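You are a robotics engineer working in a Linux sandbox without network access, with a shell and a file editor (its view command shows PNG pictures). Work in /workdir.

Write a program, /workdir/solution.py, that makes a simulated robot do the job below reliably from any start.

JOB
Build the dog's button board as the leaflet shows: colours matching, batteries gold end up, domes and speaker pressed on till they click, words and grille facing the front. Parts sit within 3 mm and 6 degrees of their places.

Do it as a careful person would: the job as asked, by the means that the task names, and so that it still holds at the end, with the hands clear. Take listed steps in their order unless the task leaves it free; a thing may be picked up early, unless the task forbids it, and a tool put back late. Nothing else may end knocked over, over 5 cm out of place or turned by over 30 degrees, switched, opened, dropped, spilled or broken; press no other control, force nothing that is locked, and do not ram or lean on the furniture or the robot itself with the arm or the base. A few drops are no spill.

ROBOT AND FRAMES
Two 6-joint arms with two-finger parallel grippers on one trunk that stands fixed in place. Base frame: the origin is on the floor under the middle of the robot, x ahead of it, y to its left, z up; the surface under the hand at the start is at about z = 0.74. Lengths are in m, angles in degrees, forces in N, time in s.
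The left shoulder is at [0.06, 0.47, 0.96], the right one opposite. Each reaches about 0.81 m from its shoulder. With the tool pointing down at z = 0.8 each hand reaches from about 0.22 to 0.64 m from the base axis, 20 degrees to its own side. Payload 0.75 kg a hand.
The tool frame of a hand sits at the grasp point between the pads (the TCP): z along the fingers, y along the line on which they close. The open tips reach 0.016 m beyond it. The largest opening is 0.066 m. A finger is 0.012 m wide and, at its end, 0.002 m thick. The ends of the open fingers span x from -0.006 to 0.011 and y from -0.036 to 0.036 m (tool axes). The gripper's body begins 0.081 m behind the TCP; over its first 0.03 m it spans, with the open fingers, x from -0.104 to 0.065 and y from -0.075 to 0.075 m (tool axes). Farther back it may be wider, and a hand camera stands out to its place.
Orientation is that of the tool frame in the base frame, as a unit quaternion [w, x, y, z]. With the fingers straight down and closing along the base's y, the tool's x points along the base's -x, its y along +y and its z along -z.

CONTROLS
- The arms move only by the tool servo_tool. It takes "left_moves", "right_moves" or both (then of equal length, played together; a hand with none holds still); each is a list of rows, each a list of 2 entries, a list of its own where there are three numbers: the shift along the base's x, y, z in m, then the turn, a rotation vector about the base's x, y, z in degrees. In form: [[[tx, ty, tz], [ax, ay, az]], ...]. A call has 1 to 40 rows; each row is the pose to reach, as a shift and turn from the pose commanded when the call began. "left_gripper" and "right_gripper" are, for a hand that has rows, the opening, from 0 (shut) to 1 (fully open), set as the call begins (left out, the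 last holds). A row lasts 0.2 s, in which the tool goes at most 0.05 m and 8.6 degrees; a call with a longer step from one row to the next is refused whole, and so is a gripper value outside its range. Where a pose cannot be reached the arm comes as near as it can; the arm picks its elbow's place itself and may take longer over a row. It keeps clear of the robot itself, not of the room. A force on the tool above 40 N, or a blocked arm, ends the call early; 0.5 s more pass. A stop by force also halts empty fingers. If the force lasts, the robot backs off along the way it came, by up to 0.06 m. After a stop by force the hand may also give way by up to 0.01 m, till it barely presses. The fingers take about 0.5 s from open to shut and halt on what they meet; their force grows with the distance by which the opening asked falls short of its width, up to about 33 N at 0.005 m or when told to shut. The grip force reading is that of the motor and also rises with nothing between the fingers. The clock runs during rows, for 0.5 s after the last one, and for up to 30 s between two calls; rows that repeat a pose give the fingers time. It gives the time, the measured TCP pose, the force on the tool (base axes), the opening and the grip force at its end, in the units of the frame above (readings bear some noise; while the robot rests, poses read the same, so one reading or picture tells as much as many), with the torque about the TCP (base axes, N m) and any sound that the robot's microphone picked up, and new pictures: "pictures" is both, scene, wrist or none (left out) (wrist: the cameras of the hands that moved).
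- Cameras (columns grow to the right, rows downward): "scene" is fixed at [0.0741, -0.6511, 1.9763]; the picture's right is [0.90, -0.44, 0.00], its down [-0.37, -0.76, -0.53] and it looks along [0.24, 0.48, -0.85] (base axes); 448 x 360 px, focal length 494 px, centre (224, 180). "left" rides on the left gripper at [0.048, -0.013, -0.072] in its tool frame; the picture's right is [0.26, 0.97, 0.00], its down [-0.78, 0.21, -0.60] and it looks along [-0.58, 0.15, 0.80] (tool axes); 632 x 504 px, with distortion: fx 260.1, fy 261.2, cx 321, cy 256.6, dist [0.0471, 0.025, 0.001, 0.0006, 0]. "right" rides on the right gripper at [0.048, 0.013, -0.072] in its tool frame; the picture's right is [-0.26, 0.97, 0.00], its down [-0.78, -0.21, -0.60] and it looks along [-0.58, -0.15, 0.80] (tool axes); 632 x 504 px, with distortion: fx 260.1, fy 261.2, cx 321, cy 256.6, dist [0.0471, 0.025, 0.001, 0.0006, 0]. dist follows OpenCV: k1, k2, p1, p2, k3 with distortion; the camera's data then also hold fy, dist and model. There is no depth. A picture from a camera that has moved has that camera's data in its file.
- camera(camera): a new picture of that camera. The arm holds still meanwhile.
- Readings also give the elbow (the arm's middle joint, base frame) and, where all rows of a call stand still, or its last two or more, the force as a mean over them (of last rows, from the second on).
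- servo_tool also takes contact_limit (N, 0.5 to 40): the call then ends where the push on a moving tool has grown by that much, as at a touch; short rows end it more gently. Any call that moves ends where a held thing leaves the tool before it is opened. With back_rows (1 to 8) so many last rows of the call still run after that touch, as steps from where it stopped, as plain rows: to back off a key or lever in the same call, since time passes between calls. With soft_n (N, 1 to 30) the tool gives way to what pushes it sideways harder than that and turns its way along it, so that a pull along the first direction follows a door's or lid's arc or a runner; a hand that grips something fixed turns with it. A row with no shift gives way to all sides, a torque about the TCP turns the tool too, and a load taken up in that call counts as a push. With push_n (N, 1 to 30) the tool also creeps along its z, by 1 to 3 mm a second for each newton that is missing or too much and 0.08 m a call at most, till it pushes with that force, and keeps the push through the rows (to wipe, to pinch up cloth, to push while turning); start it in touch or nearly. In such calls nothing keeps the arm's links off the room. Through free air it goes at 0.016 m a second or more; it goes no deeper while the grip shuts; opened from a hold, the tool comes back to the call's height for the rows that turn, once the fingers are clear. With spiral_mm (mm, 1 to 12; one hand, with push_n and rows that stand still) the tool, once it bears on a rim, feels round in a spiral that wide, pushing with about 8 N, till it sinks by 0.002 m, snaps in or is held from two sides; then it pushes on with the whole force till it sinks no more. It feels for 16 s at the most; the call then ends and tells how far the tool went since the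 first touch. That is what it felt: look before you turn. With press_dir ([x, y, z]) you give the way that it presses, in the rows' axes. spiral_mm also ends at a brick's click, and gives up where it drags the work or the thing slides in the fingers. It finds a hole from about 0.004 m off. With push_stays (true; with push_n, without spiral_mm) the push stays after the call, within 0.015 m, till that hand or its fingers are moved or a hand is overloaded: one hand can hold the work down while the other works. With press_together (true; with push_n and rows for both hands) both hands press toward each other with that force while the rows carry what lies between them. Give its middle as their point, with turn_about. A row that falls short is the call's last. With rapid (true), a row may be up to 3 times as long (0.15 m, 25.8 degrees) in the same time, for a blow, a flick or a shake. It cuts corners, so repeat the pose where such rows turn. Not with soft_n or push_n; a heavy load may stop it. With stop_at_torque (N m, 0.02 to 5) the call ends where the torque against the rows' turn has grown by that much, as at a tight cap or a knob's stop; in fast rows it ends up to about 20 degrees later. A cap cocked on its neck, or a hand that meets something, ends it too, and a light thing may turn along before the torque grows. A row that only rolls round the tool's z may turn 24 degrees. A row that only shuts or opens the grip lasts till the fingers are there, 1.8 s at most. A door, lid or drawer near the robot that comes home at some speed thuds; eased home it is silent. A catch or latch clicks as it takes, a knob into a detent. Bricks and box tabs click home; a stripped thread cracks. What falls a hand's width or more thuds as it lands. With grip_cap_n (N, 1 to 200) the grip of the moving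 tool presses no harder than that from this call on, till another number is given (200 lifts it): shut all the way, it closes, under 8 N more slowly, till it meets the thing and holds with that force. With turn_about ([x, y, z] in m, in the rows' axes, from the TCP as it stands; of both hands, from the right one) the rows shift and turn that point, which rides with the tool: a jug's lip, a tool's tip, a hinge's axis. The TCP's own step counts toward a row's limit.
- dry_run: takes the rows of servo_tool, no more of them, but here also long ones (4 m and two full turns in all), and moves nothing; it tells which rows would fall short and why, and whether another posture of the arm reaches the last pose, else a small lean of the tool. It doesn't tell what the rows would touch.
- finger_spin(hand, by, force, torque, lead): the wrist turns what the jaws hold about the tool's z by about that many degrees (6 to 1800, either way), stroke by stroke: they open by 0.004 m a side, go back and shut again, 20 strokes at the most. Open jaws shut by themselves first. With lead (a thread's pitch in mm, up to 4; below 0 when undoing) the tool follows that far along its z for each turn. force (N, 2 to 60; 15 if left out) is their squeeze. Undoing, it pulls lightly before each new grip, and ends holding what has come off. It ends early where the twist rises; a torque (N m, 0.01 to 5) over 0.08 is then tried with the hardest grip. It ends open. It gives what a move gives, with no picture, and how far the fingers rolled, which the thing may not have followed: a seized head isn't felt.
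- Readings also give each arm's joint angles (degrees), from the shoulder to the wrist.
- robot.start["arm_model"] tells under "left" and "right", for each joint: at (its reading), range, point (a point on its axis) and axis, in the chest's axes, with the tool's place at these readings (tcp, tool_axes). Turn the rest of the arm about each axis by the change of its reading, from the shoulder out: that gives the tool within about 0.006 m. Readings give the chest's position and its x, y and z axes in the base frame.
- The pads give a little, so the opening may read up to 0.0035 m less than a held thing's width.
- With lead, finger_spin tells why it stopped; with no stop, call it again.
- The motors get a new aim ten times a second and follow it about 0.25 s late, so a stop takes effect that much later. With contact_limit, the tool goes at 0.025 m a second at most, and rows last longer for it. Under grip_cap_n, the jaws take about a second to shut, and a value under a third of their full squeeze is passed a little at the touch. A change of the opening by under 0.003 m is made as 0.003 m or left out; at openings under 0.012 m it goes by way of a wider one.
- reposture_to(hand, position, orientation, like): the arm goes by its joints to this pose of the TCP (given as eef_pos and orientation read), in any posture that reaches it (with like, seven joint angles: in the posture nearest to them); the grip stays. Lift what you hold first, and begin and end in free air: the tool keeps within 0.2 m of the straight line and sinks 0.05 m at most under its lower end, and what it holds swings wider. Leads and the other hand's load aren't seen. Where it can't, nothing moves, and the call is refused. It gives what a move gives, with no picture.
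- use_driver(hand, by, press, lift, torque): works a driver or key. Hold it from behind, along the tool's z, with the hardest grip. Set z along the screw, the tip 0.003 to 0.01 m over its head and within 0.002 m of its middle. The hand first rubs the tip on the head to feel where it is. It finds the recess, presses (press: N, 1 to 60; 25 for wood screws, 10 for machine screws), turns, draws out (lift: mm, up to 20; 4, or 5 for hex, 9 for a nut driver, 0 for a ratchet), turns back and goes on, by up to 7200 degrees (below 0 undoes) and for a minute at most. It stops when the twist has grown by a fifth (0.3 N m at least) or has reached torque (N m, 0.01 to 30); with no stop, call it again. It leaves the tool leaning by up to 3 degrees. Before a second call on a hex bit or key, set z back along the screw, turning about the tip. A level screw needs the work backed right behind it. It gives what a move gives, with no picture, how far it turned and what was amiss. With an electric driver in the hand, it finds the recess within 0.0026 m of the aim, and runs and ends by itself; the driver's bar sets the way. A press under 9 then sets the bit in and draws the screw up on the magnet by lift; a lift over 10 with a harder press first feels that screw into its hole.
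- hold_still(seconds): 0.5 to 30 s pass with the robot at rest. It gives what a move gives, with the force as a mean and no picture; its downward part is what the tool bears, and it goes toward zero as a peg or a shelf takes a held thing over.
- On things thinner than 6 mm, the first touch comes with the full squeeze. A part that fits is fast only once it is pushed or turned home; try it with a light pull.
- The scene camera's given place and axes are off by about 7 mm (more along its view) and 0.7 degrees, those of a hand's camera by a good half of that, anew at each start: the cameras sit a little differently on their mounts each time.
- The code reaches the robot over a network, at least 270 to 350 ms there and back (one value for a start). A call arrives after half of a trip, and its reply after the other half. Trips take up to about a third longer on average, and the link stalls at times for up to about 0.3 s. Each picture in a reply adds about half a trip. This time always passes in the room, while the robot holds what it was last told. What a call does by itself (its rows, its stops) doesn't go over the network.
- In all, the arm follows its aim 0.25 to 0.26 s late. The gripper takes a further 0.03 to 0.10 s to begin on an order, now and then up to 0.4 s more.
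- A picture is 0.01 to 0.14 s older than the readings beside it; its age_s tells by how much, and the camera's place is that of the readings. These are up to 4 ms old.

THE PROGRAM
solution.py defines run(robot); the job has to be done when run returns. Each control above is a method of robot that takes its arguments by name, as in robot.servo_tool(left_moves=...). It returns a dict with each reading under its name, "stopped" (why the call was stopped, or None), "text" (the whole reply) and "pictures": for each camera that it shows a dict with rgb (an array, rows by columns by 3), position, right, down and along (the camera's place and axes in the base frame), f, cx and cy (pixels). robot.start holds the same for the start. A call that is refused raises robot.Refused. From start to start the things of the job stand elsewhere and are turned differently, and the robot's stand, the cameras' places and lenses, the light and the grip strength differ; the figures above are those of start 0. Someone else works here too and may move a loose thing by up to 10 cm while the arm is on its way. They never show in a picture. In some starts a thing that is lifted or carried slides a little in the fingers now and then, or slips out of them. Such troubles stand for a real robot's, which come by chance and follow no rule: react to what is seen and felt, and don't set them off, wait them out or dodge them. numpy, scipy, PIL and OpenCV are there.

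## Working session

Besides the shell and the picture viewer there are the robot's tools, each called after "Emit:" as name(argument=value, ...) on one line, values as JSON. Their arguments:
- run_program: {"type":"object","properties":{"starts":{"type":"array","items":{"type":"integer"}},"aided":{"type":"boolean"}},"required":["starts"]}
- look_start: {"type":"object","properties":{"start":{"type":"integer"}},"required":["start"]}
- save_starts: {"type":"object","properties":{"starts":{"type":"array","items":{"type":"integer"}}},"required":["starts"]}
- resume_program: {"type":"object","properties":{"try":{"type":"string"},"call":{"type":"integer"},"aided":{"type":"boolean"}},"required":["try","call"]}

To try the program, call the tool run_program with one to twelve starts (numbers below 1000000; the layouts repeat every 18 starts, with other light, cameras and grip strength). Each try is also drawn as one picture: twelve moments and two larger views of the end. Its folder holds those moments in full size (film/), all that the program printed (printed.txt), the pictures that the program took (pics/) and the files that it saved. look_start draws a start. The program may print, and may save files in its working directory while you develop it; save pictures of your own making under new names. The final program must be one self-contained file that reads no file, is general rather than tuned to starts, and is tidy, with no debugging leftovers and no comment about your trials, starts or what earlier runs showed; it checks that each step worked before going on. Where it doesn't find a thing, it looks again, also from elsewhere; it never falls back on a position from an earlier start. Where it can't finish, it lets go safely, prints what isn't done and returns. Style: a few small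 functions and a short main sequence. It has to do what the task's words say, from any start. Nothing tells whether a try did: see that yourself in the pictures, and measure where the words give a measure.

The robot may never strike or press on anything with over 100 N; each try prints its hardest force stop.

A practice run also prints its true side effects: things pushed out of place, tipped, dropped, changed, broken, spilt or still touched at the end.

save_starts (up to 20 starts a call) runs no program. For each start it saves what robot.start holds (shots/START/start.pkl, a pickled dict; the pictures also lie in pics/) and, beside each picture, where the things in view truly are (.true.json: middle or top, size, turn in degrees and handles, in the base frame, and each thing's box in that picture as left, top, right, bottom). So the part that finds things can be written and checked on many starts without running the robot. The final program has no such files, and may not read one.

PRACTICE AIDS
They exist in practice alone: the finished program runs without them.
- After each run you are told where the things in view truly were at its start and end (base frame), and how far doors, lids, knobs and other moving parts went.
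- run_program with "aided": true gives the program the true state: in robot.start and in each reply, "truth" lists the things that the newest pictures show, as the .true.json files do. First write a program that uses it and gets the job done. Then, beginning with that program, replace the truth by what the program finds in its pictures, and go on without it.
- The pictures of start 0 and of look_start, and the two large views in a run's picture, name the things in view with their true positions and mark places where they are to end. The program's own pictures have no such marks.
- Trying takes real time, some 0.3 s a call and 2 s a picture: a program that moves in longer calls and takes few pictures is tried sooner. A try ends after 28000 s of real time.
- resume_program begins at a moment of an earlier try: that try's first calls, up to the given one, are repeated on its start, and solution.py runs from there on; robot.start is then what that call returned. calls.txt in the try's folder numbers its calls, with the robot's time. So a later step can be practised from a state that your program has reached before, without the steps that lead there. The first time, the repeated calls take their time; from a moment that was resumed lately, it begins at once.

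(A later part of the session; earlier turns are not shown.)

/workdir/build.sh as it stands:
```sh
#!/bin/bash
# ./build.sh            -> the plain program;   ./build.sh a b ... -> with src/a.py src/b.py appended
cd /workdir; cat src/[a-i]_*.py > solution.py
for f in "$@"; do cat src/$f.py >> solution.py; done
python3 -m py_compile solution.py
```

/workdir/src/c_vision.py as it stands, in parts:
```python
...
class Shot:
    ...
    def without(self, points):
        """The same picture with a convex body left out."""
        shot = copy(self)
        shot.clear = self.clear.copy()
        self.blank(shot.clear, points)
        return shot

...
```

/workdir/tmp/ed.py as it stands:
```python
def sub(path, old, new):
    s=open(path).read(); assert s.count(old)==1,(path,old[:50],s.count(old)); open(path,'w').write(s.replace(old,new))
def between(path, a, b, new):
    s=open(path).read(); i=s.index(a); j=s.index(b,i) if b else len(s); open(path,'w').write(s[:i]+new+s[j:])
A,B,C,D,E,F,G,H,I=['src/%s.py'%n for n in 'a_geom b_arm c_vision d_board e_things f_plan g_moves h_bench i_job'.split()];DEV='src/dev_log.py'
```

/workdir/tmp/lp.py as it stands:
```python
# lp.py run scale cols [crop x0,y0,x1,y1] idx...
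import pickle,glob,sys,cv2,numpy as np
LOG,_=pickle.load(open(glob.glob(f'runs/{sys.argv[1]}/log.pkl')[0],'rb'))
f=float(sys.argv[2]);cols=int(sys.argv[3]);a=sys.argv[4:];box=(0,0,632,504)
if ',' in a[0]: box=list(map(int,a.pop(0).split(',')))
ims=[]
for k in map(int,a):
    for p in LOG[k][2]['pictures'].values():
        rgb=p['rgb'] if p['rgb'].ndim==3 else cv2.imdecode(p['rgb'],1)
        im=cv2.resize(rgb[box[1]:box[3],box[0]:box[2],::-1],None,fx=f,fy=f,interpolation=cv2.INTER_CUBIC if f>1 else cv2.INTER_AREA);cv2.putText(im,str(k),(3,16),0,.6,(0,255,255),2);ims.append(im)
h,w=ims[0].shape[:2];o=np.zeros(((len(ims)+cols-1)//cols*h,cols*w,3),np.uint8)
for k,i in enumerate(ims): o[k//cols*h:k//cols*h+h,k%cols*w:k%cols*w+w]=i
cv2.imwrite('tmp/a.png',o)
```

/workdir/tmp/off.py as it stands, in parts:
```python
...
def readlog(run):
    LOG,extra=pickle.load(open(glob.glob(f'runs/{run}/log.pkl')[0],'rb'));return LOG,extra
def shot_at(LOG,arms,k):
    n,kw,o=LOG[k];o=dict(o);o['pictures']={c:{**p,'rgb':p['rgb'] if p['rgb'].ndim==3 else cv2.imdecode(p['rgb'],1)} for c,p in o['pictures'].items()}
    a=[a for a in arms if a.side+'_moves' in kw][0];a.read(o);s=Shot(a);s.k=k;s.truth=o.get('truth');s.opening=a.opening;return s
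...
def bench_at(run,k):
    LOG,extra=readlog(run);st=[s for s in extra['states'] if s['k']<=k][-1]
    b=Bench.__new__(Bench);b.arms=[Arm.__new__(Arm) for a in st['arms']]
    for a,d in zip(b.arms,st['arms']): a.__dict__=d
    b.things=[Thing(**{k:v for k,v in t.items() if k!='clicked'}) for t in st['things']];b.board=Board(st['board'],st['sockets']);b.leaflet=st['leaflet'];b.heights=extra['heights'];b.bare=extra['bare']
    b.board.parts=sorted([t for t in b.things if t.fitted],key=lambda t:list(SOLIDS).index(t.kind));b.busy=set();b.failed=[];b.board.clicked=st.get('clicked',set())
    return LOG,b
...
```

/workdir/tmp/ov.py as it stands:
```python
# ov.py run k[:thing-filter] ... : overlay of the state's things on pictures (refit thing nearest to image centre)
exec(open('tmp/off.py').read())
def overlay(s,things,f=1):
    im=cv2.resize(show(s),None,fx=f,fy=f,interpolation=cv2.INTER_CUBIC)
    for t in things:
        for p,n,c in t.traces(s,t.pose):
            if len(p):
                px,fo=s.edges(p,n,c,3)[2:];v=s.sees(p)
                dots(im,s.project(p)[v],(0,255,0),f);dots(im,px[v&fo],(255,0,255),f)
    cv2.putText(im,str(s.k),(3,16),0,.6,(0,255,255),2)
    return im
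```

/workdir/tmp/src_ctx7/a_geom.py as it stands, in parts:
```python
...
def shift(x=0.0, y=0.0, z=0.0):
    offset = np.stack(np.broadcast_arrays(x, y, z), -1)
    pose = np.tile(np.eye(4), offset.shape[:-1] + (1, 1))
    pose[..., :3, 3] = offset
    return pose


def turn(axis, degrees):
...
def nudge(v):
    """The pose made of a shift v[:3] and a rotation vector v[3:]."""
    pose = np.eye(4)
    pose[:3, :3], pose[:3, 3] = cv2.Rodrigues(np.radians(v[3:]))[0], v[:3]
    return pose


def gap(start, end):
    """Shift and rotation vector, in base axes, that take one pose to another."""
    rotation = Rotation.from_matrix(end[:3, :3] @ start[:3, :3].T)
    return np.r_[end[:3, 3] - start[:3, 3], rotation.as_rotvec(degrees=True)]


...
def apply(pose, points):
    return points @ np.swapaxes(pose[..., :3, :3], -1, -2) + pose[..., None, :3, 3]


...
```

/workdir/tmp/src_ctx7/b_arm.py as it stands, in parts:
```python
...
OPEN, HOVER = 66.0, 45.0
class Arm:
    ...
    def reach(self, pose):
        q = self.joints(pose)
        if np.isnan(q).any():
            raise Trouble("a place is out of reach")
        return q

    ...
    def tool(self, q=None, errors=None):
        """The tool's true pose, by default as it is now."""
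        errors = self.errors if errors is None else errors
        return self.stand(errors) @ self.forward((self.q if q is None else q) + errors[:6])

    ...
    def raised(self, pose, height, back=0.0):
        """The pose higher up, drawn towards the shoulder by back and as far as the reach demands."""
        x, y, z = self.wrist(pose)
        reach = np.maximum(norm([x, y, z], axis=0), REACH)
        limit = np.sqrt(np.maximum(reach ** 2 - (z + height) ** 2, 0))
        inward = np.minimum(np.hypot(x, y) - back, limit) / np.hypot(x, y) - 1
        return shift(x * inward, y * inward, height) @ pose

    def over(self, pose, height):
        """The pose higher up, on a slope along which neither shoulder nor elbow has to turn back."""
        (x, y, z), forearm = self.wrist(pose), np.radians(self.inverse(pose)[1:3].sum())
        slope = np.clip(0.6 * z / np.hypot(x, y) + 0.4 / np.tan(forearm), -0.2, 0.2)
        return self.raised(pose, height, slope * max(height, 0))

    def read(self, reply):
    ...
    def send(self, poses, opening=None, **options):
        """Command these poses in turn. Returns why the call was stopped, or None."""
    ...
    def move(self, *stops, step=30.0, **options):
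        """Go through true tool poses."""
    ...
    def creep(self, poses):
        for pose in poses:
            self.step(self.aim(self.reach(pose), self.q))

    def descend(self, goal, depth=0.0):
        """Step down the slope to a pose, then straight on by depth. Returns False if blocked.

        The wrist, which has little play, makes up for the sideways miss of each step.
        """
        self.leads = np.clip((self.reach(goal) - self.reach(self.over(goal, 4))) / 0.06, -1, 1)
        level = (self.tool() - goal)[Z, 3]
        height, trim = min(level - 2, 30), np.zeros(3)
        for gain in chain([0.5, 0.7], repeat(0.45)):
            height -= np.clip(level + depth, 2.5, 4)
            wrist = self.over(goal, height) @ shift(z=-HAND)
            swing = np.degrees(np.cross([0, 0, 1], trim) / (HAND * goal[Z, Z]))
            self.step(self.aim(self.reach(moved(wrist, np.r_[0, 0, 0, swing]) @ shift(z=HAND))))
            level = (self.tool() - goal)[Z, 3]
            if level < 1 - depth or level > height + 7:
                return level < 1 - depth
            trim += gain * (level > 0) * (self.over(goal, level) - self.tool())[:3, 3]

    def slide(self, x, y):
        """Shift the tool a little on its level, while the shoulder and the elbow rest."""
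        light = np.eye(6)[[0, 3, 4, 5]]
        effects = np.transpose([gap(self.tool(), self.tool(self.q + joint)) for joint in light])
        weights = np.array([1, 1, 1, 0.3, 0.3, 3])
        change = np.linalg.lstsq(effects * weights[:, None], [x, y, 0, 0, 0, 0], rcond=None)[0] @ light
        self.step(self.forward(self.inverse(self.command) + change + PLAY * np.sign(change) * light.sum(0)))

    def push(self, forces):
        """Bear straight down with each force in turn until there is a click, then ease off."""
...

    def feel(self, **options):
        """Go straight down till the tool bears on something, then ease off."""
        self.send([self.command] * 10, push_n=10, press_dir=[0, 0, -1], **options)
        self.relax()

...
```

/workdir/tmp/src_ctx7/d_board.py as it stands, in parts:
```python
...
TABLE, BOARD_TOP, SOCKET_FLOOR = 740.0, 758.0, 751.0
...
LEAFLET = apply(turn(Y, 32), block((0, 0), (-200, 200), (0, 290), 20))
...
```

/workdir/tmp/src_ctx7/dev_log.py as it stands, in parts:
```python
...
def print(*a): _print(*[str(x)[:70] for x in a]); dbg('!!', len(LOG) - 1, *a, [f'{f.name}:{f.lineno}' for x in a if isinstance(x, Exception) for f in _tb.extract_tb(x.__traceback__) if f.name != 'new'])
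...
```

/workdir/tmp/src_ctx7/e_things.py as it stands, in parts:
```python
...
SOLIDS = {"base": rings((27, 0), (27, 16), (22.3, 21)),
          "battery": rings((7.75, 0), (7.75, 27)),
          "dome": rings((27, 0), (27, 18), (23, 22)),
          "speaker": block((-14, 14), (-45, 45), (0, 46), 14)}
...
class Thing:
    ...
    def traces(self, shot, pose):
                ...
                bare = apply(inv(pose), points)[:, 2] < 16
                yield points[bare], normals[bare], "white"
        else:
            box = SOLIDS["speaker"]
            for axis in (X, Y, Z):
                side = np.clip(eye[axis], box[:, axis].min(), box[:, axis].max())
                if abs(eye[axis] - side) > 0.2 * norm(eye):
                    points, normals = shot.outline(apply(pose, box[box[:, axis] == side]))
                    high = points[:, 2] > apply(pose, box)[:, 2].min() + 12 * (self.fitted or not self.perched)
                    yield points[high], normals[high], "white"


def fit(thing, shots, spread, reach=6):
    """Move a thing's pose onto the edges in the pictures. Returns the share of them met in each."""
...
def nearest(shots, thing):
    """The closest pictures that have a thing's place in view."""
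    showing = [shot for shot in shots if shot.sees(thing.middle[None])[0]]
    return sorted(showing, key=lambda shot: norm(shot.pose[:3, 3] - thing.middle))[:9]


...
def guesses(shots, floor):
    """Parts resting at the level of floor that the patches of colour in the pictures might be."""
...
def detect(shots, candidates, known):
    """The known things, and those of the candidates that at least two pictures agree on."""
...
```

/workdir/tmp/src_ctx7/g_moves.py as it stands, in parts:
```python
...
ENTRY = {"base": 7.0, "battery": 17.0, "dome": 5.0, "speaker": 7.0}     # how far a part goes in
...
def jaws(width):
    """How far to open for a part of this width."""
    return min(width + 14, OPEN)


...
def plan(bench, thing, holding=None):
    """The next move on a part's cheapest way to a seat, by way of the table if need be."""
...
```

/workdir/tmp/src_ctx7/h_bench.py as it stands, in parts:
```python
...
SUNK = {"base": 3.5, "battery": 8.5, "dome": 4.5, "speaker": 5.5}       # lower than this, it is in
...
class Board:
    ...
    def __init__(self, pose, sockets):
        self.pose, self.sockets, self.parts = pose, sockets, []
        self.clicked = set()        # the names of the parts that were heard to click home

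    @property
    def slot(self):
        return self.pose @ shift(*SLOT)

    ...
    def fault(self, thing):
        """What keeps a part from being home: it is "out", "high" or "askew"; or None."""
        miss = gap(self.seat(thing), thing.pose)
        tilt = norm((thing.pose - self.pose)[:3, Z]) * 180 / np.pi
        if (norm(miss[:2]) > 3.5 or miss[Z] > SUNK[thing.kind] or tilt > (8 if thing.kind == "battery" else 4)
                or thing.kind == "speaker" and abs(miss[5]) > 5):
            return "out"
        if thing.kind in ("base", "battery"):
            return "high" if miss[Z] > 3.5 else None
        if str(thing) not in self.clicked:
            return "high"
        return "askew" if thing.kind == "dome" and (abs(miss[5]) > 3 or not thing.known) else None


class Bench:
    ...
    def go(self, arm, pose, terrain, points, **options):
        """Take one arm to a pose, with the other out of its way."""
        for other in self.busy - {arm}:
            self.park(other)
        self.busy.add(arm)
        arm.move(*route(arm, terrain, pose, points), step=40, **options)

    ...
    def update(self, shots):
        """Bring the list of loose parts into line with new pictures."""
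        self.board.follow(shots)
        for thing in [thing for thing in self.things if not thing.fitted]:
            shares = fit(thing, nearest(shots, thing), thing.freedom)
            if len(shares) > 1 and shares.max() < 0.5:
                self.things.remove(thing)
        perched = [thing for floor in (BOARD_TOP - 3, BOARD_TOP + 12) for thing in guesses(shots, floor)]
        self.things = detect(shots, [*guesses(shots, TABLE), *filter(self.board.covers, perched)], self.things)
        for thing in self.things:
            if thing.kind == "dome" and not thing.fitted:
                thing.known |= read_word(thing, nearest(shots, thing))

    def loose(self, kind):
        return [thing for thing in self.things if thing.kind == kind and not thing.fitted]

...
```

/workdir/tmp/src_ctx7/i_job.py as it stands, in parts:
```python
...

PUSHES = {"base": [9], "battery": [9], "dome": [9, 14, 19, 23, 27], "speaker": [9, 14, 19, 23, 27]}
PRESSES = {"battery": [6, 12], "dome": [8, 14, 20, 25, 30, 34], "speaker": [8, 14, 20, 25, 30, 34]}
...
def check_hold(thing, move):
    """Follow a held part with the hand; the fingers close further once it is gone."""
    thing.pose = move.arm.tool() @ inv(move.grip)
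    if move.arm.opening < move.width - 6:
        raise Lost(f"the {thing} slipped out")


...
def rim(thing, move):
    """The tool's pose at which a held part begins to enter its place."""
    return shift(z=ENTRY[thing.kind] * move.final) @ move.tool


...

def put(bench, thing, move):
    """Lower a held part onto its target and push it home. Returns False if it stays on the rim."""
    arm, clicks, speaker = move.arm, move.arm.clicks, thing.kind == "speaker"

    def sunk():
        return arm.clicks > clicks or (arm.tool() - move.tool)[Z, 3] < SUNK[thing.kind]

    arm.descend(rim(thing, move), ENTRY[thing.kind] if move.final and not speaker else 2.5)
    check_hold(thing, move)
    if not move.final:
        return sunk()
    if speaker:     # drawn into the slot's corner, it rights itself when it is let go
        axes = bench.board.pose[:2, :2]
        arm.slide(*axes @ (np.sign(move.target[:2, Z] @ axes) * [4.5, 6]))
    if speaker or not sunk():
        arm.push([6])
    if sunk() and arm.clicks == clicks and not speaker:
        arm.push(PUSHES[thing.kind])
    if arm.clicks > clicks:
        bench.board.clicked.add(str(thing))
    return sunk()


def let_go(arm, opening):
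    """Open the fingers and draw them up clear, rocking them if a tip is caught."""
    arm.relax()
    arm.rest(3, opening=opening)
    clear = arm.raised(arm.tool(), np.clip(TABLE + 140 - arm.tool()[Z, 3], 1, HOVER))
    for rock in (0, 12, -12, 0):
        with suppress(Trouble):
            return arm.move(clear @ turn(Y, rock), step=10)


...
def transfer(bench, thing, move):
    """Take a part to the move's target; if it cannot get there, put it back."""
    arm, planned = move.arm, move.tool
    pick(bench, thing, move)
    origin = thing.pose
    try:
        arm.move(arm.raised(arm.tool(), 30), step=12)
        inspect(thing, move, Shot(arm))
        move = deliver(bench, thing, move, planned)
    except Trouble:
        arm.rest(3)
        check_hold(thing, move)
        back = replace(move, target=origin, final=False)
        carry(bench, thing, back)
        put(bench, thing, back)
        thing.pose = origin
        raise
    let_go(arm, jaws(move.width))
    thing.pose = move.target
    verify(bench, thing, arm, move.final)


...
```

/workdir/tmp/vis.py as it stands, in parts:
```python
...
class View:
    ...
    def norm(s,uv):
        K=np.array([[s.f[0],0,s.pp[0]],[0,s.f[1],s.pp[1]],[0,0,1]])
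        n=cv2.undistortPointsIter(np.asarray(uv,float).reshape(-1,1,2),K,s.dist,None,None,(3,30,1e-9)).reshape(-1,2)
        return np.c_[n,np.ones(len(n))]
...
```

```bash
cd /workdir; python3 - <<'E'
exec(open('tmp/ed.py').read())
sub(E,'''                    high = points[:, 2] > apply(pose, box)[:, 2].min() + 12 * (self.fitted or not self.perched)
''','''                    high = points[:, 2] > BOARD_TOP + 3
''')
sub(H,'''        self.things = detect(shots, [*guesses(shots, TABLE), *filter(self.board.covers, perched)], self.things)
''','''        perched += [Thing("speaker", "white", self.board.slot @ shift(z=2) @ turn(Y, lean)) for lean in (0, -12, 12)]
        self.things = detect(shots, [*guesses(shots, TABLE), *filter(self.board.covers, perched)], self.things)
''')
sub(B,'''        self.leads = np.clip((self.reach(goal) - self.reach(self.over(goal, 4)))''','''        if self.q[1] > self.reach(self.over(goal, 30))[1] + 0.3:        # the shoulder is too low to begin
            self.creep([self.over(goal, 42)])
        self.leads = np.clip((self.reach(goal) - self.reach(self.over(goal, 4)))''')
sub(I,'''        axes = bench.board.pose[:2, :2]
        arm.slide(*axes @ (np.sign(move.target[:2, Z] @ axes) * [4.5, 6]))
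''','''        for way in bench.board.pose[:2, [Y, X]].T:
            arm.slide(*way * np.sign(way @ move.target[:2, Z]) * 4.5)
''')
sub(H,'''        self.clicked = set()        # the names of the parts that were heard to click home
''','''        self.clicked = set()        # the names of the parts that were heard to click home
        self.pressed = []           # a name for each hard press that gave no click
''')
sub(H,'''        if str(thing) not in self.clicked:
''','''        if str(thing) not in self.clicked and self.pressed.count(str(thing)) < 3:
''')
sub(I,'''    if arm.clicks > clicks:
        bench.board.clicked.add(str(thing))
    arm.move(arm.raised(arm.tool(), HOVER - 12), step=10)
''','''    if arm.clicks > clicks:
        bench.board.clicked.add(str(thing))
    else:
        bench.board.pressed.append(str(thing))
    arm.move(arm.raised(arm.tool(), HOVER - 12), step=10)
''')
sub(I,'''    origin = thing.pose
''','''    origin = thing.pose
    bench.board.clicked.discard(str(thing))
''')
E
cat > tmp/t14.py <<'E'
exec(open('tmp/ov.py').read())
LOG,b=bench_at('023_start4',10**6)
ks=[k for k in range(192,252) if LOG[k][2].get('pictures')]
S=[shot_at(LOG,b.arms,k).without(apply(b.leaflet,LEAFLET)) for k in ks]
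b.update(S[:4]);print([(str(t),gap(b.board.slot,t.pose)) for t in b.things if t.kind=='speaker'])
b.things=[t for t in b.things if t.kind!='speaker']
b.update(S[4:]);print([(str(t),gap(b.board.slot,t.pose)) for t in b.things if t.kind=='speaker'])
E
python3 tmp/t14.py; ls tmp/*.pkl tmp/*.py
```

```text
[('white speaker', array([-0. ,  0.1,  1.2,  1.3, -0.1,  0.5]))]
[('white speaker', array([ 0.2, -0.7,  0.7, -0.5, -0. , -1.2]))]
tmp/D.pkl
tmp/E11.pkl
tmp/S0.pkl
tmp/S1.pkl
tmp/S10.pkl
tmp/S12.pkl
tmp/S13.pkl
tmp/S17.pkl
tmp/S2.pkl
tmp/S4.pkl
tmp/S7.pkl
tmp/S9.pkl
tmp/T0.pkl
tmp/T1.pkl
tmp/T10.pkl
tmp/T12.pkl
tmp/T13.pkl
tmp/T17.pkl
tmp/T2.pkl
tmp/T4.pkl
tmp/T7.pkl
tmp/T9.pkl
tmp/W0.pkl
tmp/W1.pkl
tmp/W10.pkl
tmp/W12.pkl
tmp/W13.pkl
tmp/W17.pkl
tmp/W2.pkl
tmp/W4.pkl
tmp/W7.pkl
tmp/W9.pkl
tmp/an1.py
tmp/an2.py
tmp/an3.py
tmp/an4.py
tmp/an5.py
tmp/an6.py
tmp/an7.py
tmp/an8.py
tmp/an9.py
tmp/bn1.py
tmp/bn2.py
tmp/bn3.py
tmp/cm.py
tmp/ed.py
tmp/exlib.py
tmp/kin.py
tmp/lg.py
tmp/lp.py
tmp/off.py
tmp/ov.py
tmp/t1.py
tmp/t10.py
tmp/t11.py
tmp/t12.py
tmp/t13.py
tmp/t14.py
tmp/t15.py
tmp/t16.py
tmp/t17.py
tmp/t18.py
tmp/t2.py
tmp/t20.py
tmp/t21.py
tmp/t22.py
tmp/t23.py
tmp/t3.py
tmp/t4.py
tmp/t5.py
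tmp/t6.py
tmp/t7.py
tmp/t8.py
tmp/t9.py
tmp/v.py
tmp/vis.py
tmp/vs.pkl
tmp/vs2.pkl
```

```bash
cd /workdir; cat > tmp/t24.py <<'E'
exec(open('tmp/ov.py').read())
for run in sys.argv[1:]:
    LOG,extra=readlog(run);k0=extra['states'][0]['k'];LOG,b=bench_at(run,k0)
    S=[shot_at(LOG,b.arms,k).without(apply(b.leaflet,LEAFLET)) for k in range(1,k0) if LOG[k][2].get('pictures')][1:]
    old=list(b.things);b.things=[];t0=time.time();b.update(S)
    print(run,[sum(t.kind==k for t in b.things) for k in SOLIDS],round(time.time()-t0),end=' ')
    for t in b.things:
        o=min([o for o in old if o.kind==t.kind] or [t],key=lambda o:norm(o.middle-t.middle))
        if t.kind=='speaker' or t.kind=='battery' and not t.upright: print(t.kind,t.middle-o.middle,np.round(100*fit(t,nearest(S,t),t.freedom)),end=' ')
    print()
E
for r in 018_start0 018_start10 018_start2 018_start7 019_start1 022_start12 022_start4; do python3 tmp/t24.py $r & done; wait; nproc
```

```text
019_start1 [0, 0, 0, 0] 0 
022_start12 [6, 6, 6, 1] 66 speaker [0.2 0.1 0. ] [ 76.  95.  97. 100.  75.] battery [-0.1 -0.   0. ] [70. 73. 99. 81. 87. 99. 54. 80. 56.] 
018_start10 [6, 6, 6, 1] 79 battery [0. 0. 0.] [90. 65. 94. 97. 80. 74. 93. 76. 66.] speaker [ 0.1 -0.2  0. ] [86. 94. 88. 87. 82.] 
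018_start2 [6, 6, 6, 1] 80 speaker [0.  0.2 0. ] [ 81.  96.  77. 100.  99.  98.  67.] 
022_start4 [6, 6, 6, 1] 81 speaker [0.1 0.1 0. ] [ 91. 100.  91.  96.] 
018_start7 [6, 6, 6, 1] 83 battery [-0.1  0.1  0. ] [87. 91. 84. 94. 75. 87. 99. 81. 88.] speaker [-0.  0.  0.] [ 51.  88.  86. 100.  72.] 
018_start0 [6, 6, 6, 1] 86 speaker [-0.1 -0.   0. ] [ 96.  95. 100.  89.  80.] 
2
```

```bash
cd /workdir; ./build.sh dev_log x7
```

```text
(no output)
```

Emit:
run_program(starts=[4], aided=true)

```text
start 4: the program ran to its end; ended at 894 s after 481 calls; force stops 0; side effects: none; picture: runs/024_start4/film.png
truly, at the start (base frame, m): button board middle [0.57, 0.09, 0.749], turned -90.0 degrees; red button base middle [0.649, 0.306, 0.75], turned -81.0 degrees; short battery middle [0.359, 0.004, 0.753], turned -69.0 degrees; yellow button base middle [0.457, 0.412, 0.75], turned -82.0 degrees; short battery middle [0.622, 0.391, 0.753], turned 49.0 degrees; blue button base middle [0.54, 0.294, 0.75], turned -134.0 degrees; short battery middle [0.47, 0.251, 0.753], turned -18.0 degrees; green button base middle [0.454, 0.332, 0.75], turned 12.0 degrees; short battery middle [0.359, -0.177, 0.753], turned 64.0 degrees; orange button base middle [0.555, 0.423, 0.75], turned 41.0 degrees; short battery middle [0.361, -0.085, 0.753], turned 78.0 degrees; purple button base middle [0.736, 0.412, 0.75], turned -12.0 degrees; short battery middle [0.384, 0.253, 0.753], turned -90.0 degrees; red dome middle [0.45, -0.22, 0.751], turned -51.0 degrees; yellow dome middle [0.662, -0.219, 0.751], turned -109.0 degrees; blue dome middle [0.484, -0.084, 0.751], turned -91.0 degrees
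truly, at the end (base frame, m): button board middle [0.543, 0.11, 0.749], turned -87.0 degrees; red button base middle [0.649, 0.306, 0.75], turned -81.0 degrees; short battery middle [0.359, 0.004, 0.753], turned -69.0 degrees; yellow button base middle [0.457, 0.412, 0.75], turned -82.0 degrees; short battery middle [0.622, 0.391, 0.753], turned 49.0 degrees; blue button base middle [0.54, 0.294, 0.75], turned -134.0 degrees; short battery middle [0.47, 0.251, 0.753], turned -18.0 degrees; green button base middle [0.479, 0.185, 0.761], turned 4.0 degrees; short battery middle [0.359, -0.177, 0.753], turned 64.0 degrees; orange button base middle [0.555, 0.423, 0.75], turned 41.0 degrees; short battery middle [0.361, -0.085, 0.753], turned 78.0 degrees; purple button base middle [0.736, 0.412, 0.75], turned -12.0 degrees; short battery middle [0.384, 0.253, 0.753], turned -90.0 degrees; red dome middle [0.45, -0.22, 0.751], turned -51.0 degrees; yellow dome middle [0.662, -0.219, 0.751], turned -109.0 degrees; blue dome middle [0.484, -0.084, 0.751], turned -91.0 degrees
(0, 0) True high [ 0.3  0.   0.8  1.1 -0.9  1.1]
(1.5, 1.5) True high [ 0.1  0.4  0.8  1.1 -0.6  1. ]
(-1.5, -1.5) True high [-0.2 -1.8  4.1 -2.5 -0.7  1.6]
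(1.5, -1.5) True high [-0.2  0.7  1.4  1.2 -0.5  1.4]
(-1.5, 1.5) True high [-0.9  0.3  1.6  0.6 -0.5  0.4]
(0, 2.2) True high [-2.   0.4  1.7  0.3  0.8  0.2]
the white speaker is not in its seat
fitted [1, 0, 0, 0] calls 482
```

```bash
cd /workdir; sed -n '/drawn/,$p' runs/024_start4/dbg.txt | grep -v "^    descend.*open 4[0-9]" | cut -c1-230
```

```text
## drawn 136 [565.3  96.6 740. ] [-17.   13.    0.    0.    0.    0.8]
    fit 138 white speaker [66.] [-0.9  0.4  0.   0.   0.  -0.4]
    grille 138 False [-1. -0.  0.] [0. 0. 1.]
    fit 140 white speaker [81.] [-0.2  1.4  0.   0.   0.  -0.4]
    grille 140 True [1. 0. 0.] [0. 0. 1.]
## 140 white speaker out left (405,-79) az-89 t30 J3 55 -> (622,146) az-88 t33 J3 48 FINAL 3.7 lean 9.0 cpu 52
ERR (0, 0)
    fit 143 white speaker [89.] [ 0.2 -2.2  0.   0.   0.   0.4]
    fit 155 white speaker [88.] [-0.4 -1.2 -0.5  0.2 -0.8  0.1]
    fit 157 white speaker [95.] [0.3 0.  0.1 0.1 0.3 0.1]
    fit 157 board [61.] [-0.5 -1.2  1.3  0.   0.  -0.3]
    descend 165 True J3 47.0 [-1.2  3.  23.6] [-1.   0.8 18.9] [-0.5 -0.6 13.8] [-1.5 -1.  10.1] [ 0.4 -0.3  9.1] [ 0.8 -0.4  5. ] [ 0.1 -0.7  0.5] [ 0.2 -0.4 -2.8] rot [-0.3 -0.3 -0.3] Fz 2.7 open 27.0
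    slide 166 [-0.1  4.5] [-0.3  1.1  0.  -0.7  0.3  0. ] [-2.3 -0.2  3.8]
    slide 167 [-4.5 -0.1] [-1.6  2.5 -1.2 -0.   1.6  0.8] [14.4 -6.6  1.4]
    push 168 [6] went [-0.3  0.2 -2.8] [ 0.  -0.   0.3] Fz [9.6, 7.7] F [18.4  1.7  9.6] 
    PUT 169 white speaker {} [-3.4  2.   0.2] [-0.9  1.6  0.8]
    fit 176 board [ 50. 100.] [-1.4  2.   1.5  0.   0.   0.5]
    fit 176 white speaker [ 80. 100.] [-0.1 -0.4  2.5  0.7 -1.2  0.7]
    measure 176 white speaker True [-0.1 -0.4  2.5  0.7 -1.2  0.7] out 
    fit 184 board [100.  92. 100.  41.] [ 1.8 -0.2  0.6  0.   0.  -0.1]
    fit 184 white speaker [ 97. 100.  97.  66.] [ 0.3  0.   0.8  1.1 -0.9  1.1]
    measure 184 white speaker True [ 0.3  0.   0.8  1.1 -0.9  1.1] out 
   => fitted False out
## 184 white speaker out left (624,152) az93 t-39 J3 41 -> (621,153) az92 t-37 J3 52 FINAL 4.9 lean 9.0 cpu 53
ERR (1.5, 1.5)
    fit 186 white speaker [54.] [-0.3  0.1  0.   0.   0.  -1.2]
    fit 197 white speaker [78.] [-1.  -0.2  2.1 -0.6  0.9 -0.4]
    fit 199 white speaker [100.] [-0.2 -0.6  2.9 -0.5  1.6  0.2]
    fit 199 board [95.] [-2.2  0.8  1.8  0.   0.   0.1]
    descend 209 True J3 56.0 [-1.5  1.1 32.5] [-1.6  0.8 21.4] [-1.   0.8 19.3] [-0.7  0.6 16.8] [ 0.2  0.3 13.9] [-0.1  0.  10.6] [-0.   0.1  7.2] [ 0.2 -0.3  3.3] [ 0.3 -0.4 -0.6] [-0.6 -0.5 -3.7] rot [-0.2  0.1 -0. ] Fz 3.0 ope
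    slide 210 [ 0.2 -4.5] [ 1.  -2.3 -0.3 -0.  -0.6  0.2] [-3.1  3.9  4.1]
    slide 211 [-4.5 -0.2] [-4.1  0.1 -1.5 -0.2  1.7  0.1] [-6.6  4.2  3.2]
    push 212 [6] went [ 0.1  1.1 -3. ] [-0.2 -0.1  0.4] Fz [9.6, 5.6] F [14.1  2.6  9.6] 
    PUT 213 white speaker {} [-2.1 -2.8 -1.5] [-0.7  1.   0.7]
    fit 220 board [86. 95.] [-0.3  0.1  1.   0.   0.   0.3]
    fit 220 white speaker [100.  98.] [ 1.   0.1  1.3 -0.1 -1.6  0.2]
    measure 220 white speaker True [ 1.   0.1  1.3 -0.1 -1.6  0.2] out 
    fit 228 board [100.  91.  94.  46.] [ 1.2 -0.1  0.8  0.   0.   0.1]
    fit 228 white speaker [ 97. 100.  97.  72.] [ 0.1  0.4  0.8  1.1 -0.6  1. ]
    measure 228 white speaker True [ 0.1  0.4  0.8  1.1 -0.6  1. ] out 
   => fitted False out
## 228 white speaker out left (622,154) az93 t-39 J3 43 -> (620,154) az92 t-37 J3 53 FINAL 4.7 lean 9.0 cpu 55
ERR (-1.5, -1.5)
    fit 230 white speaker [73.] [-0.3  0.1  0.  -0.  -0.  -1.2]
    fit 242 white speaker [100.] [-0.1  0.7  1.7 -0.5  0.8 -0.4]
    fit 244 white speaker [97.] [ 0.1 -0.2  0.2 -0.   0.1 -0. ]
    fit 244 board [96.] [-2.1  1.2  1.5  0.   0.  -0.1]
    descend 255 True J3 58.0 [-1.1  0.6 32.9] [-1.1 -0.2 21.9] [-1.2  0.2 19.1] [-0.9  0.7 16.8] [-0.2  1.1 11. ] [ 0.2 -0.2  9.3] [ 0.1 -0.4  6.3] [ 0.2 -0.5  2. ] [-0.3 -0.6 -0.1] [-0.3  0.1 -1. ] [-0.2  0.5 -2.4] rot [-0.7  0.1
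    slide 256 [ 0.2 -4.5] [ 2.7  0.2 -2.6  0.6 -1.2 -0.3] [0.8 5.7 6.8]
    slide 257 [-4.5 -0.2] [-2.3 -1.3 -0.7 -0.5  1.1  0.5] [4.3 0.9 1.5]
    push 258 [6] went [-1.3  2.3 -3.6] [-0.1  0.3  0.9] Fz [10.0, 7.9] F [10.7  1.4 10. ] 
    PUT 259 white speaker {} [-0.6  2.1 -2.4] [-0.7  0.3  1.5]
    fit 266 board [95. 98.] [-0.2  0.2  1.4  0.   0.   0.2]
    fit 266 white speaker [57. 73.] [ 0.8 -0.6  1.2 -0.3 -1.2  0.1]
    measure 266 white speaker True [ 0.8 -0.6  1.2 -0.3 -1.2  0.1] out 
    fit 274 board [88. 77. 99. 42.] [ 1.  -0.1  0.9  0.   0.  -0. ]
    fit 274 white speaker [94. 40. 92. 60.] [-0.2 -1.8  4.1 -2.5 -0.7  1.6]
    measure 274 white speaker True [-0.2 -1.8  4.1 -2.5 -0.7  1.6] out 
   => fitted False out
## 274 white speaker out left (620,155) az94 t-43 J3 47 -> (618,156) az92 t-37 J3 55 FINAL 4.3 lean 9.0 cpu 56
ERR (1.5, -1.5)
    fit 276 white speaker [66.] [-0.2  0.2  0.   0.  -0.  -1.7]
    fit 287 white speaker [100.] [ 0.2 -0.2  0.9 -1.3  0.4 -0.5]
    fit 289 white speaker [100.] [ 0.  -0.2  0.1 -0.3  0.1 -0. ]
    fit 289 board [96.] [-1.2  0.   1.8  0.   0.  -0.1]
    descend 298 True J3 56.0 [-2.6  0.9 29.8] [-1.4  0.6 20.1] [-0.9  1.4 19.3] [-0.4 -0.4 14.4] [-0.2 -0.5 11.2] [-0.3 -0.9  8. ] [-0.1 -0.8  3.7] [ 0.1  0.4 -0.7] [ 0.4  1.1 -1.8] rot [-0.3 -0.6  0.2] Fz 4.4 open 27.2
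    slide 299 [ 0.2 -4.5] [ 0.2  0.2 -0.8  0.4 -0.2  0.2] [-8.2  7.4  5.5]
    slide 300 [-4.5 -0.2] [-1.8  0.3 -0.7 -0.3  1.5  0.8] [-9.8  6.3  3.2]
    push 301 [6] went [-1.9  0.4 -5.4] [ 0.  -0.   0.2] Fz [8.6, 3.1] F [17.1  1.4  8.6] 
    PUT 302 white speaker {} [-3.1  1.1 -1.8] [-0.1  0.7  1.4]
    fit 309 board [89. 95.] [-0.2  0.1  1.1  0.   0.   0.3]
    fit 309 white speaker [100.  98.] [ 0.8  0.1  1.1 -0.2 -1.   0.5]
    measure 309 white speaker True [ 0.8  0.1  1.1 -0.2 -1.   0.5] out 
    fit 317 board [ 97.  84. 100.  43.] [ 0.9  0.   0.9  0.   0.  -0. ]
    fit 317 white speaker [96. 83. 97. 66.] [-0.2  0.7  1.4  1.2 -0.5  1.4]
    measure 317 white speaker True [-0.2  0.7  1.4  1.2 -0.5  1.4] out 
   => fitted False out
## 317 white speaker out left (620,156) az94 t-39 J3 45 -> (618,156) az93 t-37 J3 55 FINAL 4.4 lean 9.0 cpu 57
ERR (-1.5, 1.5)
    fit 319 white speaker [79.] [ 0.  -0.1  0.  -0.   0.  -1.2]
    fit 330 white speaker [100.] [-0.  -0.1  1.3 -0.6  0.6 -0.9]
    fit 332 white speaker [100.] [ 0.2 -0.1  0.1 -0.   0.1  0.1]
    fit 332 board [95.] [-2.5  0.7  1.5  0.   0.   0.2]
    descend 341 True J3 60.0 [-0.8  0.6 32.1] [-1.6  0.1 22. ] [-1.4  0.3 19.9] [ 0.1  0.2 18.1] [ 0.3  0.2 14. ] [ 0.1 -0.2  9.6] [ 0.  -0.3  6. ] [ 0.5 -0.2  2.3] [-0.   0.  -1.8] rot [-0.2 -0.3 -0.2] Fz 1.9 open 27.2
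    slide 342 [ 0.2 -4.5] [ 0.9 -2.1 -1.3  0.3 -0.7  0.2] [2.6 0.3 2.4]
    slide 343 [-4.5 -0.2] [-1.8  0.7 -0.6 -0.4  1.1  0.2] [1.4 0.9 2.1]
    push 344 [6] went [-0.1  0.8 -1.5] [-0.2 -0.1  0.1] Fz [10.4, 4.0] F [14.5  1.1 10.4] 
    PUT 345 white speaker {} [-0.2 -0.9  1.8] [-0.5 -0.   0.3]
    fit 352 board [98. 99.] [-0.7  0.4  1.4  0.   0.   0.3]
    fit 352 white speaker [100.  96.] [-0.1  0.2  1.3 -0.1 -0.5  0.2]
    measure 352 white speaker True [-0.1  0.2  1.3 -0.1 -0.5  0.2] out 
    fit 360 board [41. 78. 95. 84.] [ 1.1 -0.4  1.3  0.   0.   0.2]
    fit 360 white speaker [96. 93. 89. 79.] [-0.9  0.3  1.6  0.6 -0.5  0.4]
    measure 360 white speaker True [-0.9  0.3  1.6  0.6 -0.5  0.4] out 
   => fitted False out
## 360 white speaker out left (617,158) az94 t-39 J3 47 -> (615,157) az93 t-37 J3 57 FINAL 4.3 lean 9.0 cpu 58
ERR (0, 2.2)
    fit 362 white speaker [88.] [ 0.1 -0.1  0.  -0.  -0.  -0.6]
    fit 372 white speaker [100.] [-0.2  0.7  1.2  0.7  0.9 -0.5]
    fit 374 white speaker [98.] [ 0.3  0.4 -0.   0.4  0.3 -0.1]
    fit 374 board [95.] [-2.7  1.8  1.5  0.   0.   0. ]
    descend 383 True J3 62.0 [-0.9 -0.4 32.3] [-1.6 -0.6 20.1] [-1.2  0.2 17.3] [-0.5  0.2 16. ] [-0.   0.4 14.1] [-0.3 -0.9  9.1] [ 0.3 -0.7  5.8] [ 1.1 -0.9  1.6] [-0.1  0.7 -2.6] rot [ 0.3 -0.4 -0.2] Fz 1.9 open 27.2
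    slide 384 [ 0.3 -4.5] [ 1.4 -3.  -0.4  0.2 -1.   0.2] [ 3.2 -0.2  0.8]
    slide 385 [-4.5 -0.3] [-3.6 -0.2 -1.3 -0.5  1.3  0. ] [ 5.6 -2.2  0. ]
    push 386 [6] went [-0.3  0.9 -1.9] [-0.2 -0.3  0.3] Fz [9.2, 6.0] F [16.   1.2  9.2] 
    PUT 387 white speaker {} [-0.8 -2.3  0.8] [-0.1 -0.4  0.3]
    fit 394 board [93. 98.] [-0.7  0.2  1.2  0.   0.   0.3]
    fit 394 white speaker [96. 96.] [ 0.1  0.1  0.9 -0.1 -0.4  0.3]
    measure 394 white speaker True [ 0.1  0.1  0.9 -0.1 -0.4  0.3] out 
    fit 402 board [ 52.  74. 100.  86.] [ 1.  -0.3  1.   0.   0.   0.2]
    fit 402 white speaker [92. 80. 87. 81.] [-2.   0.4  1.7  0.3  0.8  0.2]
    measure 402 white speaker True [-2.   0.4  1.7  0.3  0.8  0.2] out 
   => fitted False out
## 402 white speaker out left (614,160) az94 t-40 J3 48 -> (612,160) az94 t-37 J3 59 FINAL 4.2 lean 9.0 cpu 60
ERR (0, -2.2)
    fit 404 white speaker [96.] [ 0.3 -0.1  0.   0.  -0.  -0.2]
    fit 415 white speaker [95.] [-0.1  2.2  1.8  1.   1.  -1.1]
    fit 417 white speaker [98.] [ 0.   0.6  0.3  0.7  0.4 -0.1]
    fit 417 board [95.] [-2.5  1.4  1.6  0.   0.   0.1]
    descend 429 True J3 64.0 [-1.   0.4 32.2] [-1.6 -0.1 23.2] [-1.4 -0.3 20.6] [-0.3 -0.4 16.8] [ 0.3 -0.  13.9] [-0.2 -0.1  9.8] [ 0.2 -0.1  5.6] [0.5 0.  2.2] [0.7 0.6 0.4] [ 0.9  0.5 -0.3] [ 1.   0.6 -0.5] [ 1.3  1.4 -2.4] rot
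    slide 430 [ 0.3 -4.5] [ 0.8  0.  -1.5  0.3 -0.1  0.3] [-8.4  9.4 14.4]
    slide 431 [-4.5 -0.3] [-0.1 -0.1  0.2 -0.2  0.3  0.4] [1.6 2.9 6.3]
    push 432 [6] went [-0.7 -0.3 -0.2] [ 0.   0.1 -0.2] Fz [9.6, 6.1] F [4.1 0.3 9.6] 
    PUT 433 white speaker {} [1.3 1.4 3.2] [-0.4 -0.5  0.6]
    fit 440 board [98. 98.] [-0.1  0.1  1.4  0.   0.   0.1]
    fit 440 white speaker [45. 64.] [ 1.4 -4.1 -7.4 -3.8 -2.6  0.1]
    measure 440 white speaker False [ 1.5 -0.4  4.3  3.5 -7.8  0.1] out 
    fit 448 board [36. 86. 55. 67.] [ 1.9 -0.5  0.6  0.   0.   0. ]
    fit 448 white speaker [20. 32. 24. 45.] [  1.5  -2.6   5.3  -1.  -12.2  -1.5]
    measure 448 white speaker False [-0.3  0.   4.3  3.5 -7.8  0. ] out 
!! 448 the white speaker is not in its seat ['fit_all:1544', 'advance:1495', 't2:1706', 'transfer:1442', 'verify:1404', 'examine:1396']
  update 459 4 [6, 6, 6, 1] [('white speaker', array([614.1, 117.7, 779.5]), np.float64(0.96))] cpu 62
    grille 461 True [0.9 0.1 0.3] [-0.3  0.1  0.9]
  update 469 4 [6, 6, 6, 1] [('white speaker', array([613.1, 118.3, 779.3]), np.float64(0.96))] cpu 65
    grille 471 True [0.9 0.1 0.3] [-0.3  0.1  0.9]
  update 479 4 [6, 6, 6, 1] [('white speaker', array([613.4, 117.9, 779.1]), np.float64(0.96))] cpu 67
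    grille 481 True [0.9 0.1 0.3] [-0.3  0.1  0.9]
```

```bash
cd /workdir; python3 tmp/lp.py 024_start4 0.7 3 417 438 440 442 444 446
```

```text
(no output)
```

View /workdir/tmp/a.png

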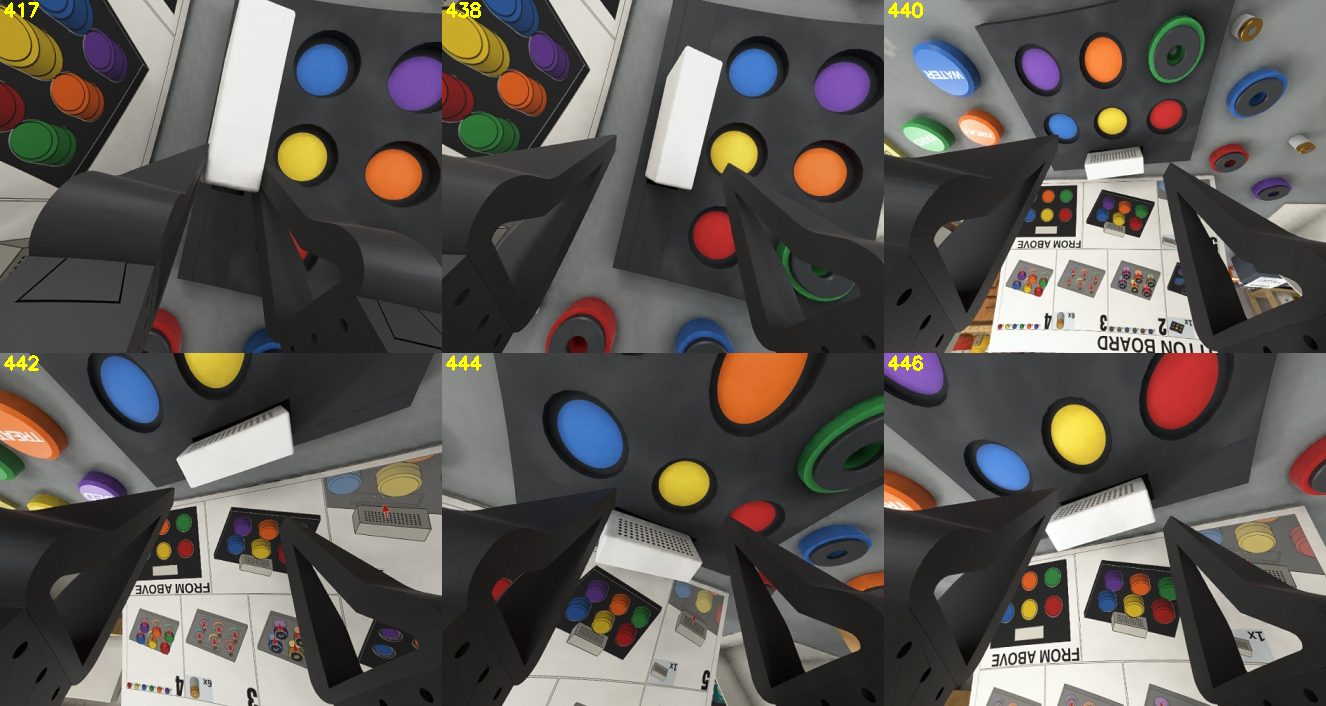

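```bash
cd /workdir; python3 - <<'E'
exec(open('tmp/ed.py').read())
sub(G,'< 0.22)','< 0.32)')
between(I,'def put(bench','def let_go','''def enter_slot(board, move):
    """Dip the leaning speaker's corner into the slot and draw it into the slot's corner.

    Returns whether it then sinks in; it rights itself when it is let go.
    """
    arm = move.arm
    for way in board.pose[:2, [Y, X]].T:
        arm.slide(*way * np.sign(way @ move.target[:2, Z]) * 4.5)
    before = (arm.tool() - move.tool)[Z, 3]
    arm.push([6])
    after = (arm.tool() - move.tool)[Z, 3]
    return after < 1.5 or after < min(before - 1, 3.5)


def put(bench, thing, move):
    """Lower a held part onto its target and push it home. Returns False if it stays on the rim."""
    arm, clicks, speaker = move.arm, move.arm.clicks, thing.kind == "speaker"

    def sunk():
        return arm.clicks > clicks or (arm.tool() - move.tool)[Z, 3] < SUNK[thing.kind]

    arm.descend(rim(thing, move), ENTRY[thing.kind] if move.final and not speaker else 2.5)
    check_hold(thing, move)
    if not move.final:
        return sunk()
    if speaker:
        return enter_slot(bench.board, move)
    if not sunk():
        arm.push([6])
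    if sunk() and arm.clicks == clicks:
        arm.push(PUSHES[thing.kind])
    return sunk()


''')
E
cat > tmp/t25.py <<'E'
exec(open('tmp/ov.py').read())
LOG,b=bench_at('024_start4',10**6)
S=[shot_at(LOG,b.arms,k).without(apply(b.leaflet,LEAFLET)) for k in range(450,460) if LOG[k][2].get('pictures')]
b.update(S);sp=b.loose('speaker')[0];sp.known=True
print(gap(b.board.slot,sp.pose), fit(sp,S,sp.freedom))
m=plan(b,sp);print(m.cost,m.final,m.arm.side)
b.things=[sp]
for c,s in b.board.sockets.items(): b.things.append(Thing('dome',c,b.board.pose@shift(*s)@shift(z=16),True,True))
m=plan(b,sp);print(m.cost,m.final,m.arm.side,m.grip)
for v in [(0,0,4,0,-14,0),(0,0,4,0,14,0),(0,-2,4,-4,0,0),(0,2,4,4,0,0),(0,0,7,0,0,0),(0,0,1,0,0,0)]:
    sp.pose=b.board.slot@nudge(np.array(v,float));m=plan(b,sp);print(v,m.cost,m.final,m.arm.side,m.grip[:3,3])
E
python3 tmp/t25.py
```

```text
[   3.6   -4.8    6.6   26.1   -4.9 -177.4] [0.9 0.9 1.  0.7]
7.973657484175725 False left
9.706492686303351 False left [[-0.  -1.   0.  -0. ]
 [-0.9  0.   0.3 27.9]
 [-0.3  0.  -0.9 40.1]
 [ 0.   0.   0.   1. ]]
(0, 0, 4, 0, -14, 0) 4.2273823625122775 True left [-0.  32.1 40.1]
(0, 0, 4, 0, 14, 0) inf True left [ -0.  -32.5  14. ]
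(0, -2, 4, -4, 0, 0) 4.144879320012886 True left [-0.  34.3 39.5]
(0, 2, 4, 4, 0, 0) 4.332999504916062 True left [ 0.  40.3 35.4]
(0, 0, 7, 0, 0, 0) 4.30022164304029 True left [-0.  36.4 38.6]
(0, 0, 1, 0, 0, 0) 4.545711256267852 True left [-0.  34.3 39.5]
```

```bash
cd /workdir; python3 - <<'E'
exec(open('tmp/ed.py').read())
sub(I,', "speaker": [9, 14, 19, 23, 27]}','}')
sub(I,'''    origin = thing.pose
    bench.board.clicked.discard(str(thing))
''','''    origin, clicks = thing.pose, arm.clicks
    bench.board.clicked.discard(str(thing))
''')
sub(I,'''        raise
    let_go(arm, jaws(move.width))
''','''        raise
    if arm.clicks > clicks:
        bench.board.clicked.add(str(thing))
    let_go(arm, jaws(move.width))
''')
sub(B,'''    def feel(self, **options):
        """Go straight down till the tool bears on something, then ease off."""
        self.send([self.command] * 10, push_n=10, press_dir=[0, 0, -1], **options)''','''    def feel(self):
        """Go straight down till the tool bears on something, then ease off."""
        self.send([self.command] * 10, push_n=10, press_dir=[0, 0, -1])''')
E
./build.sh dev_log
```

```text
(no output)
```

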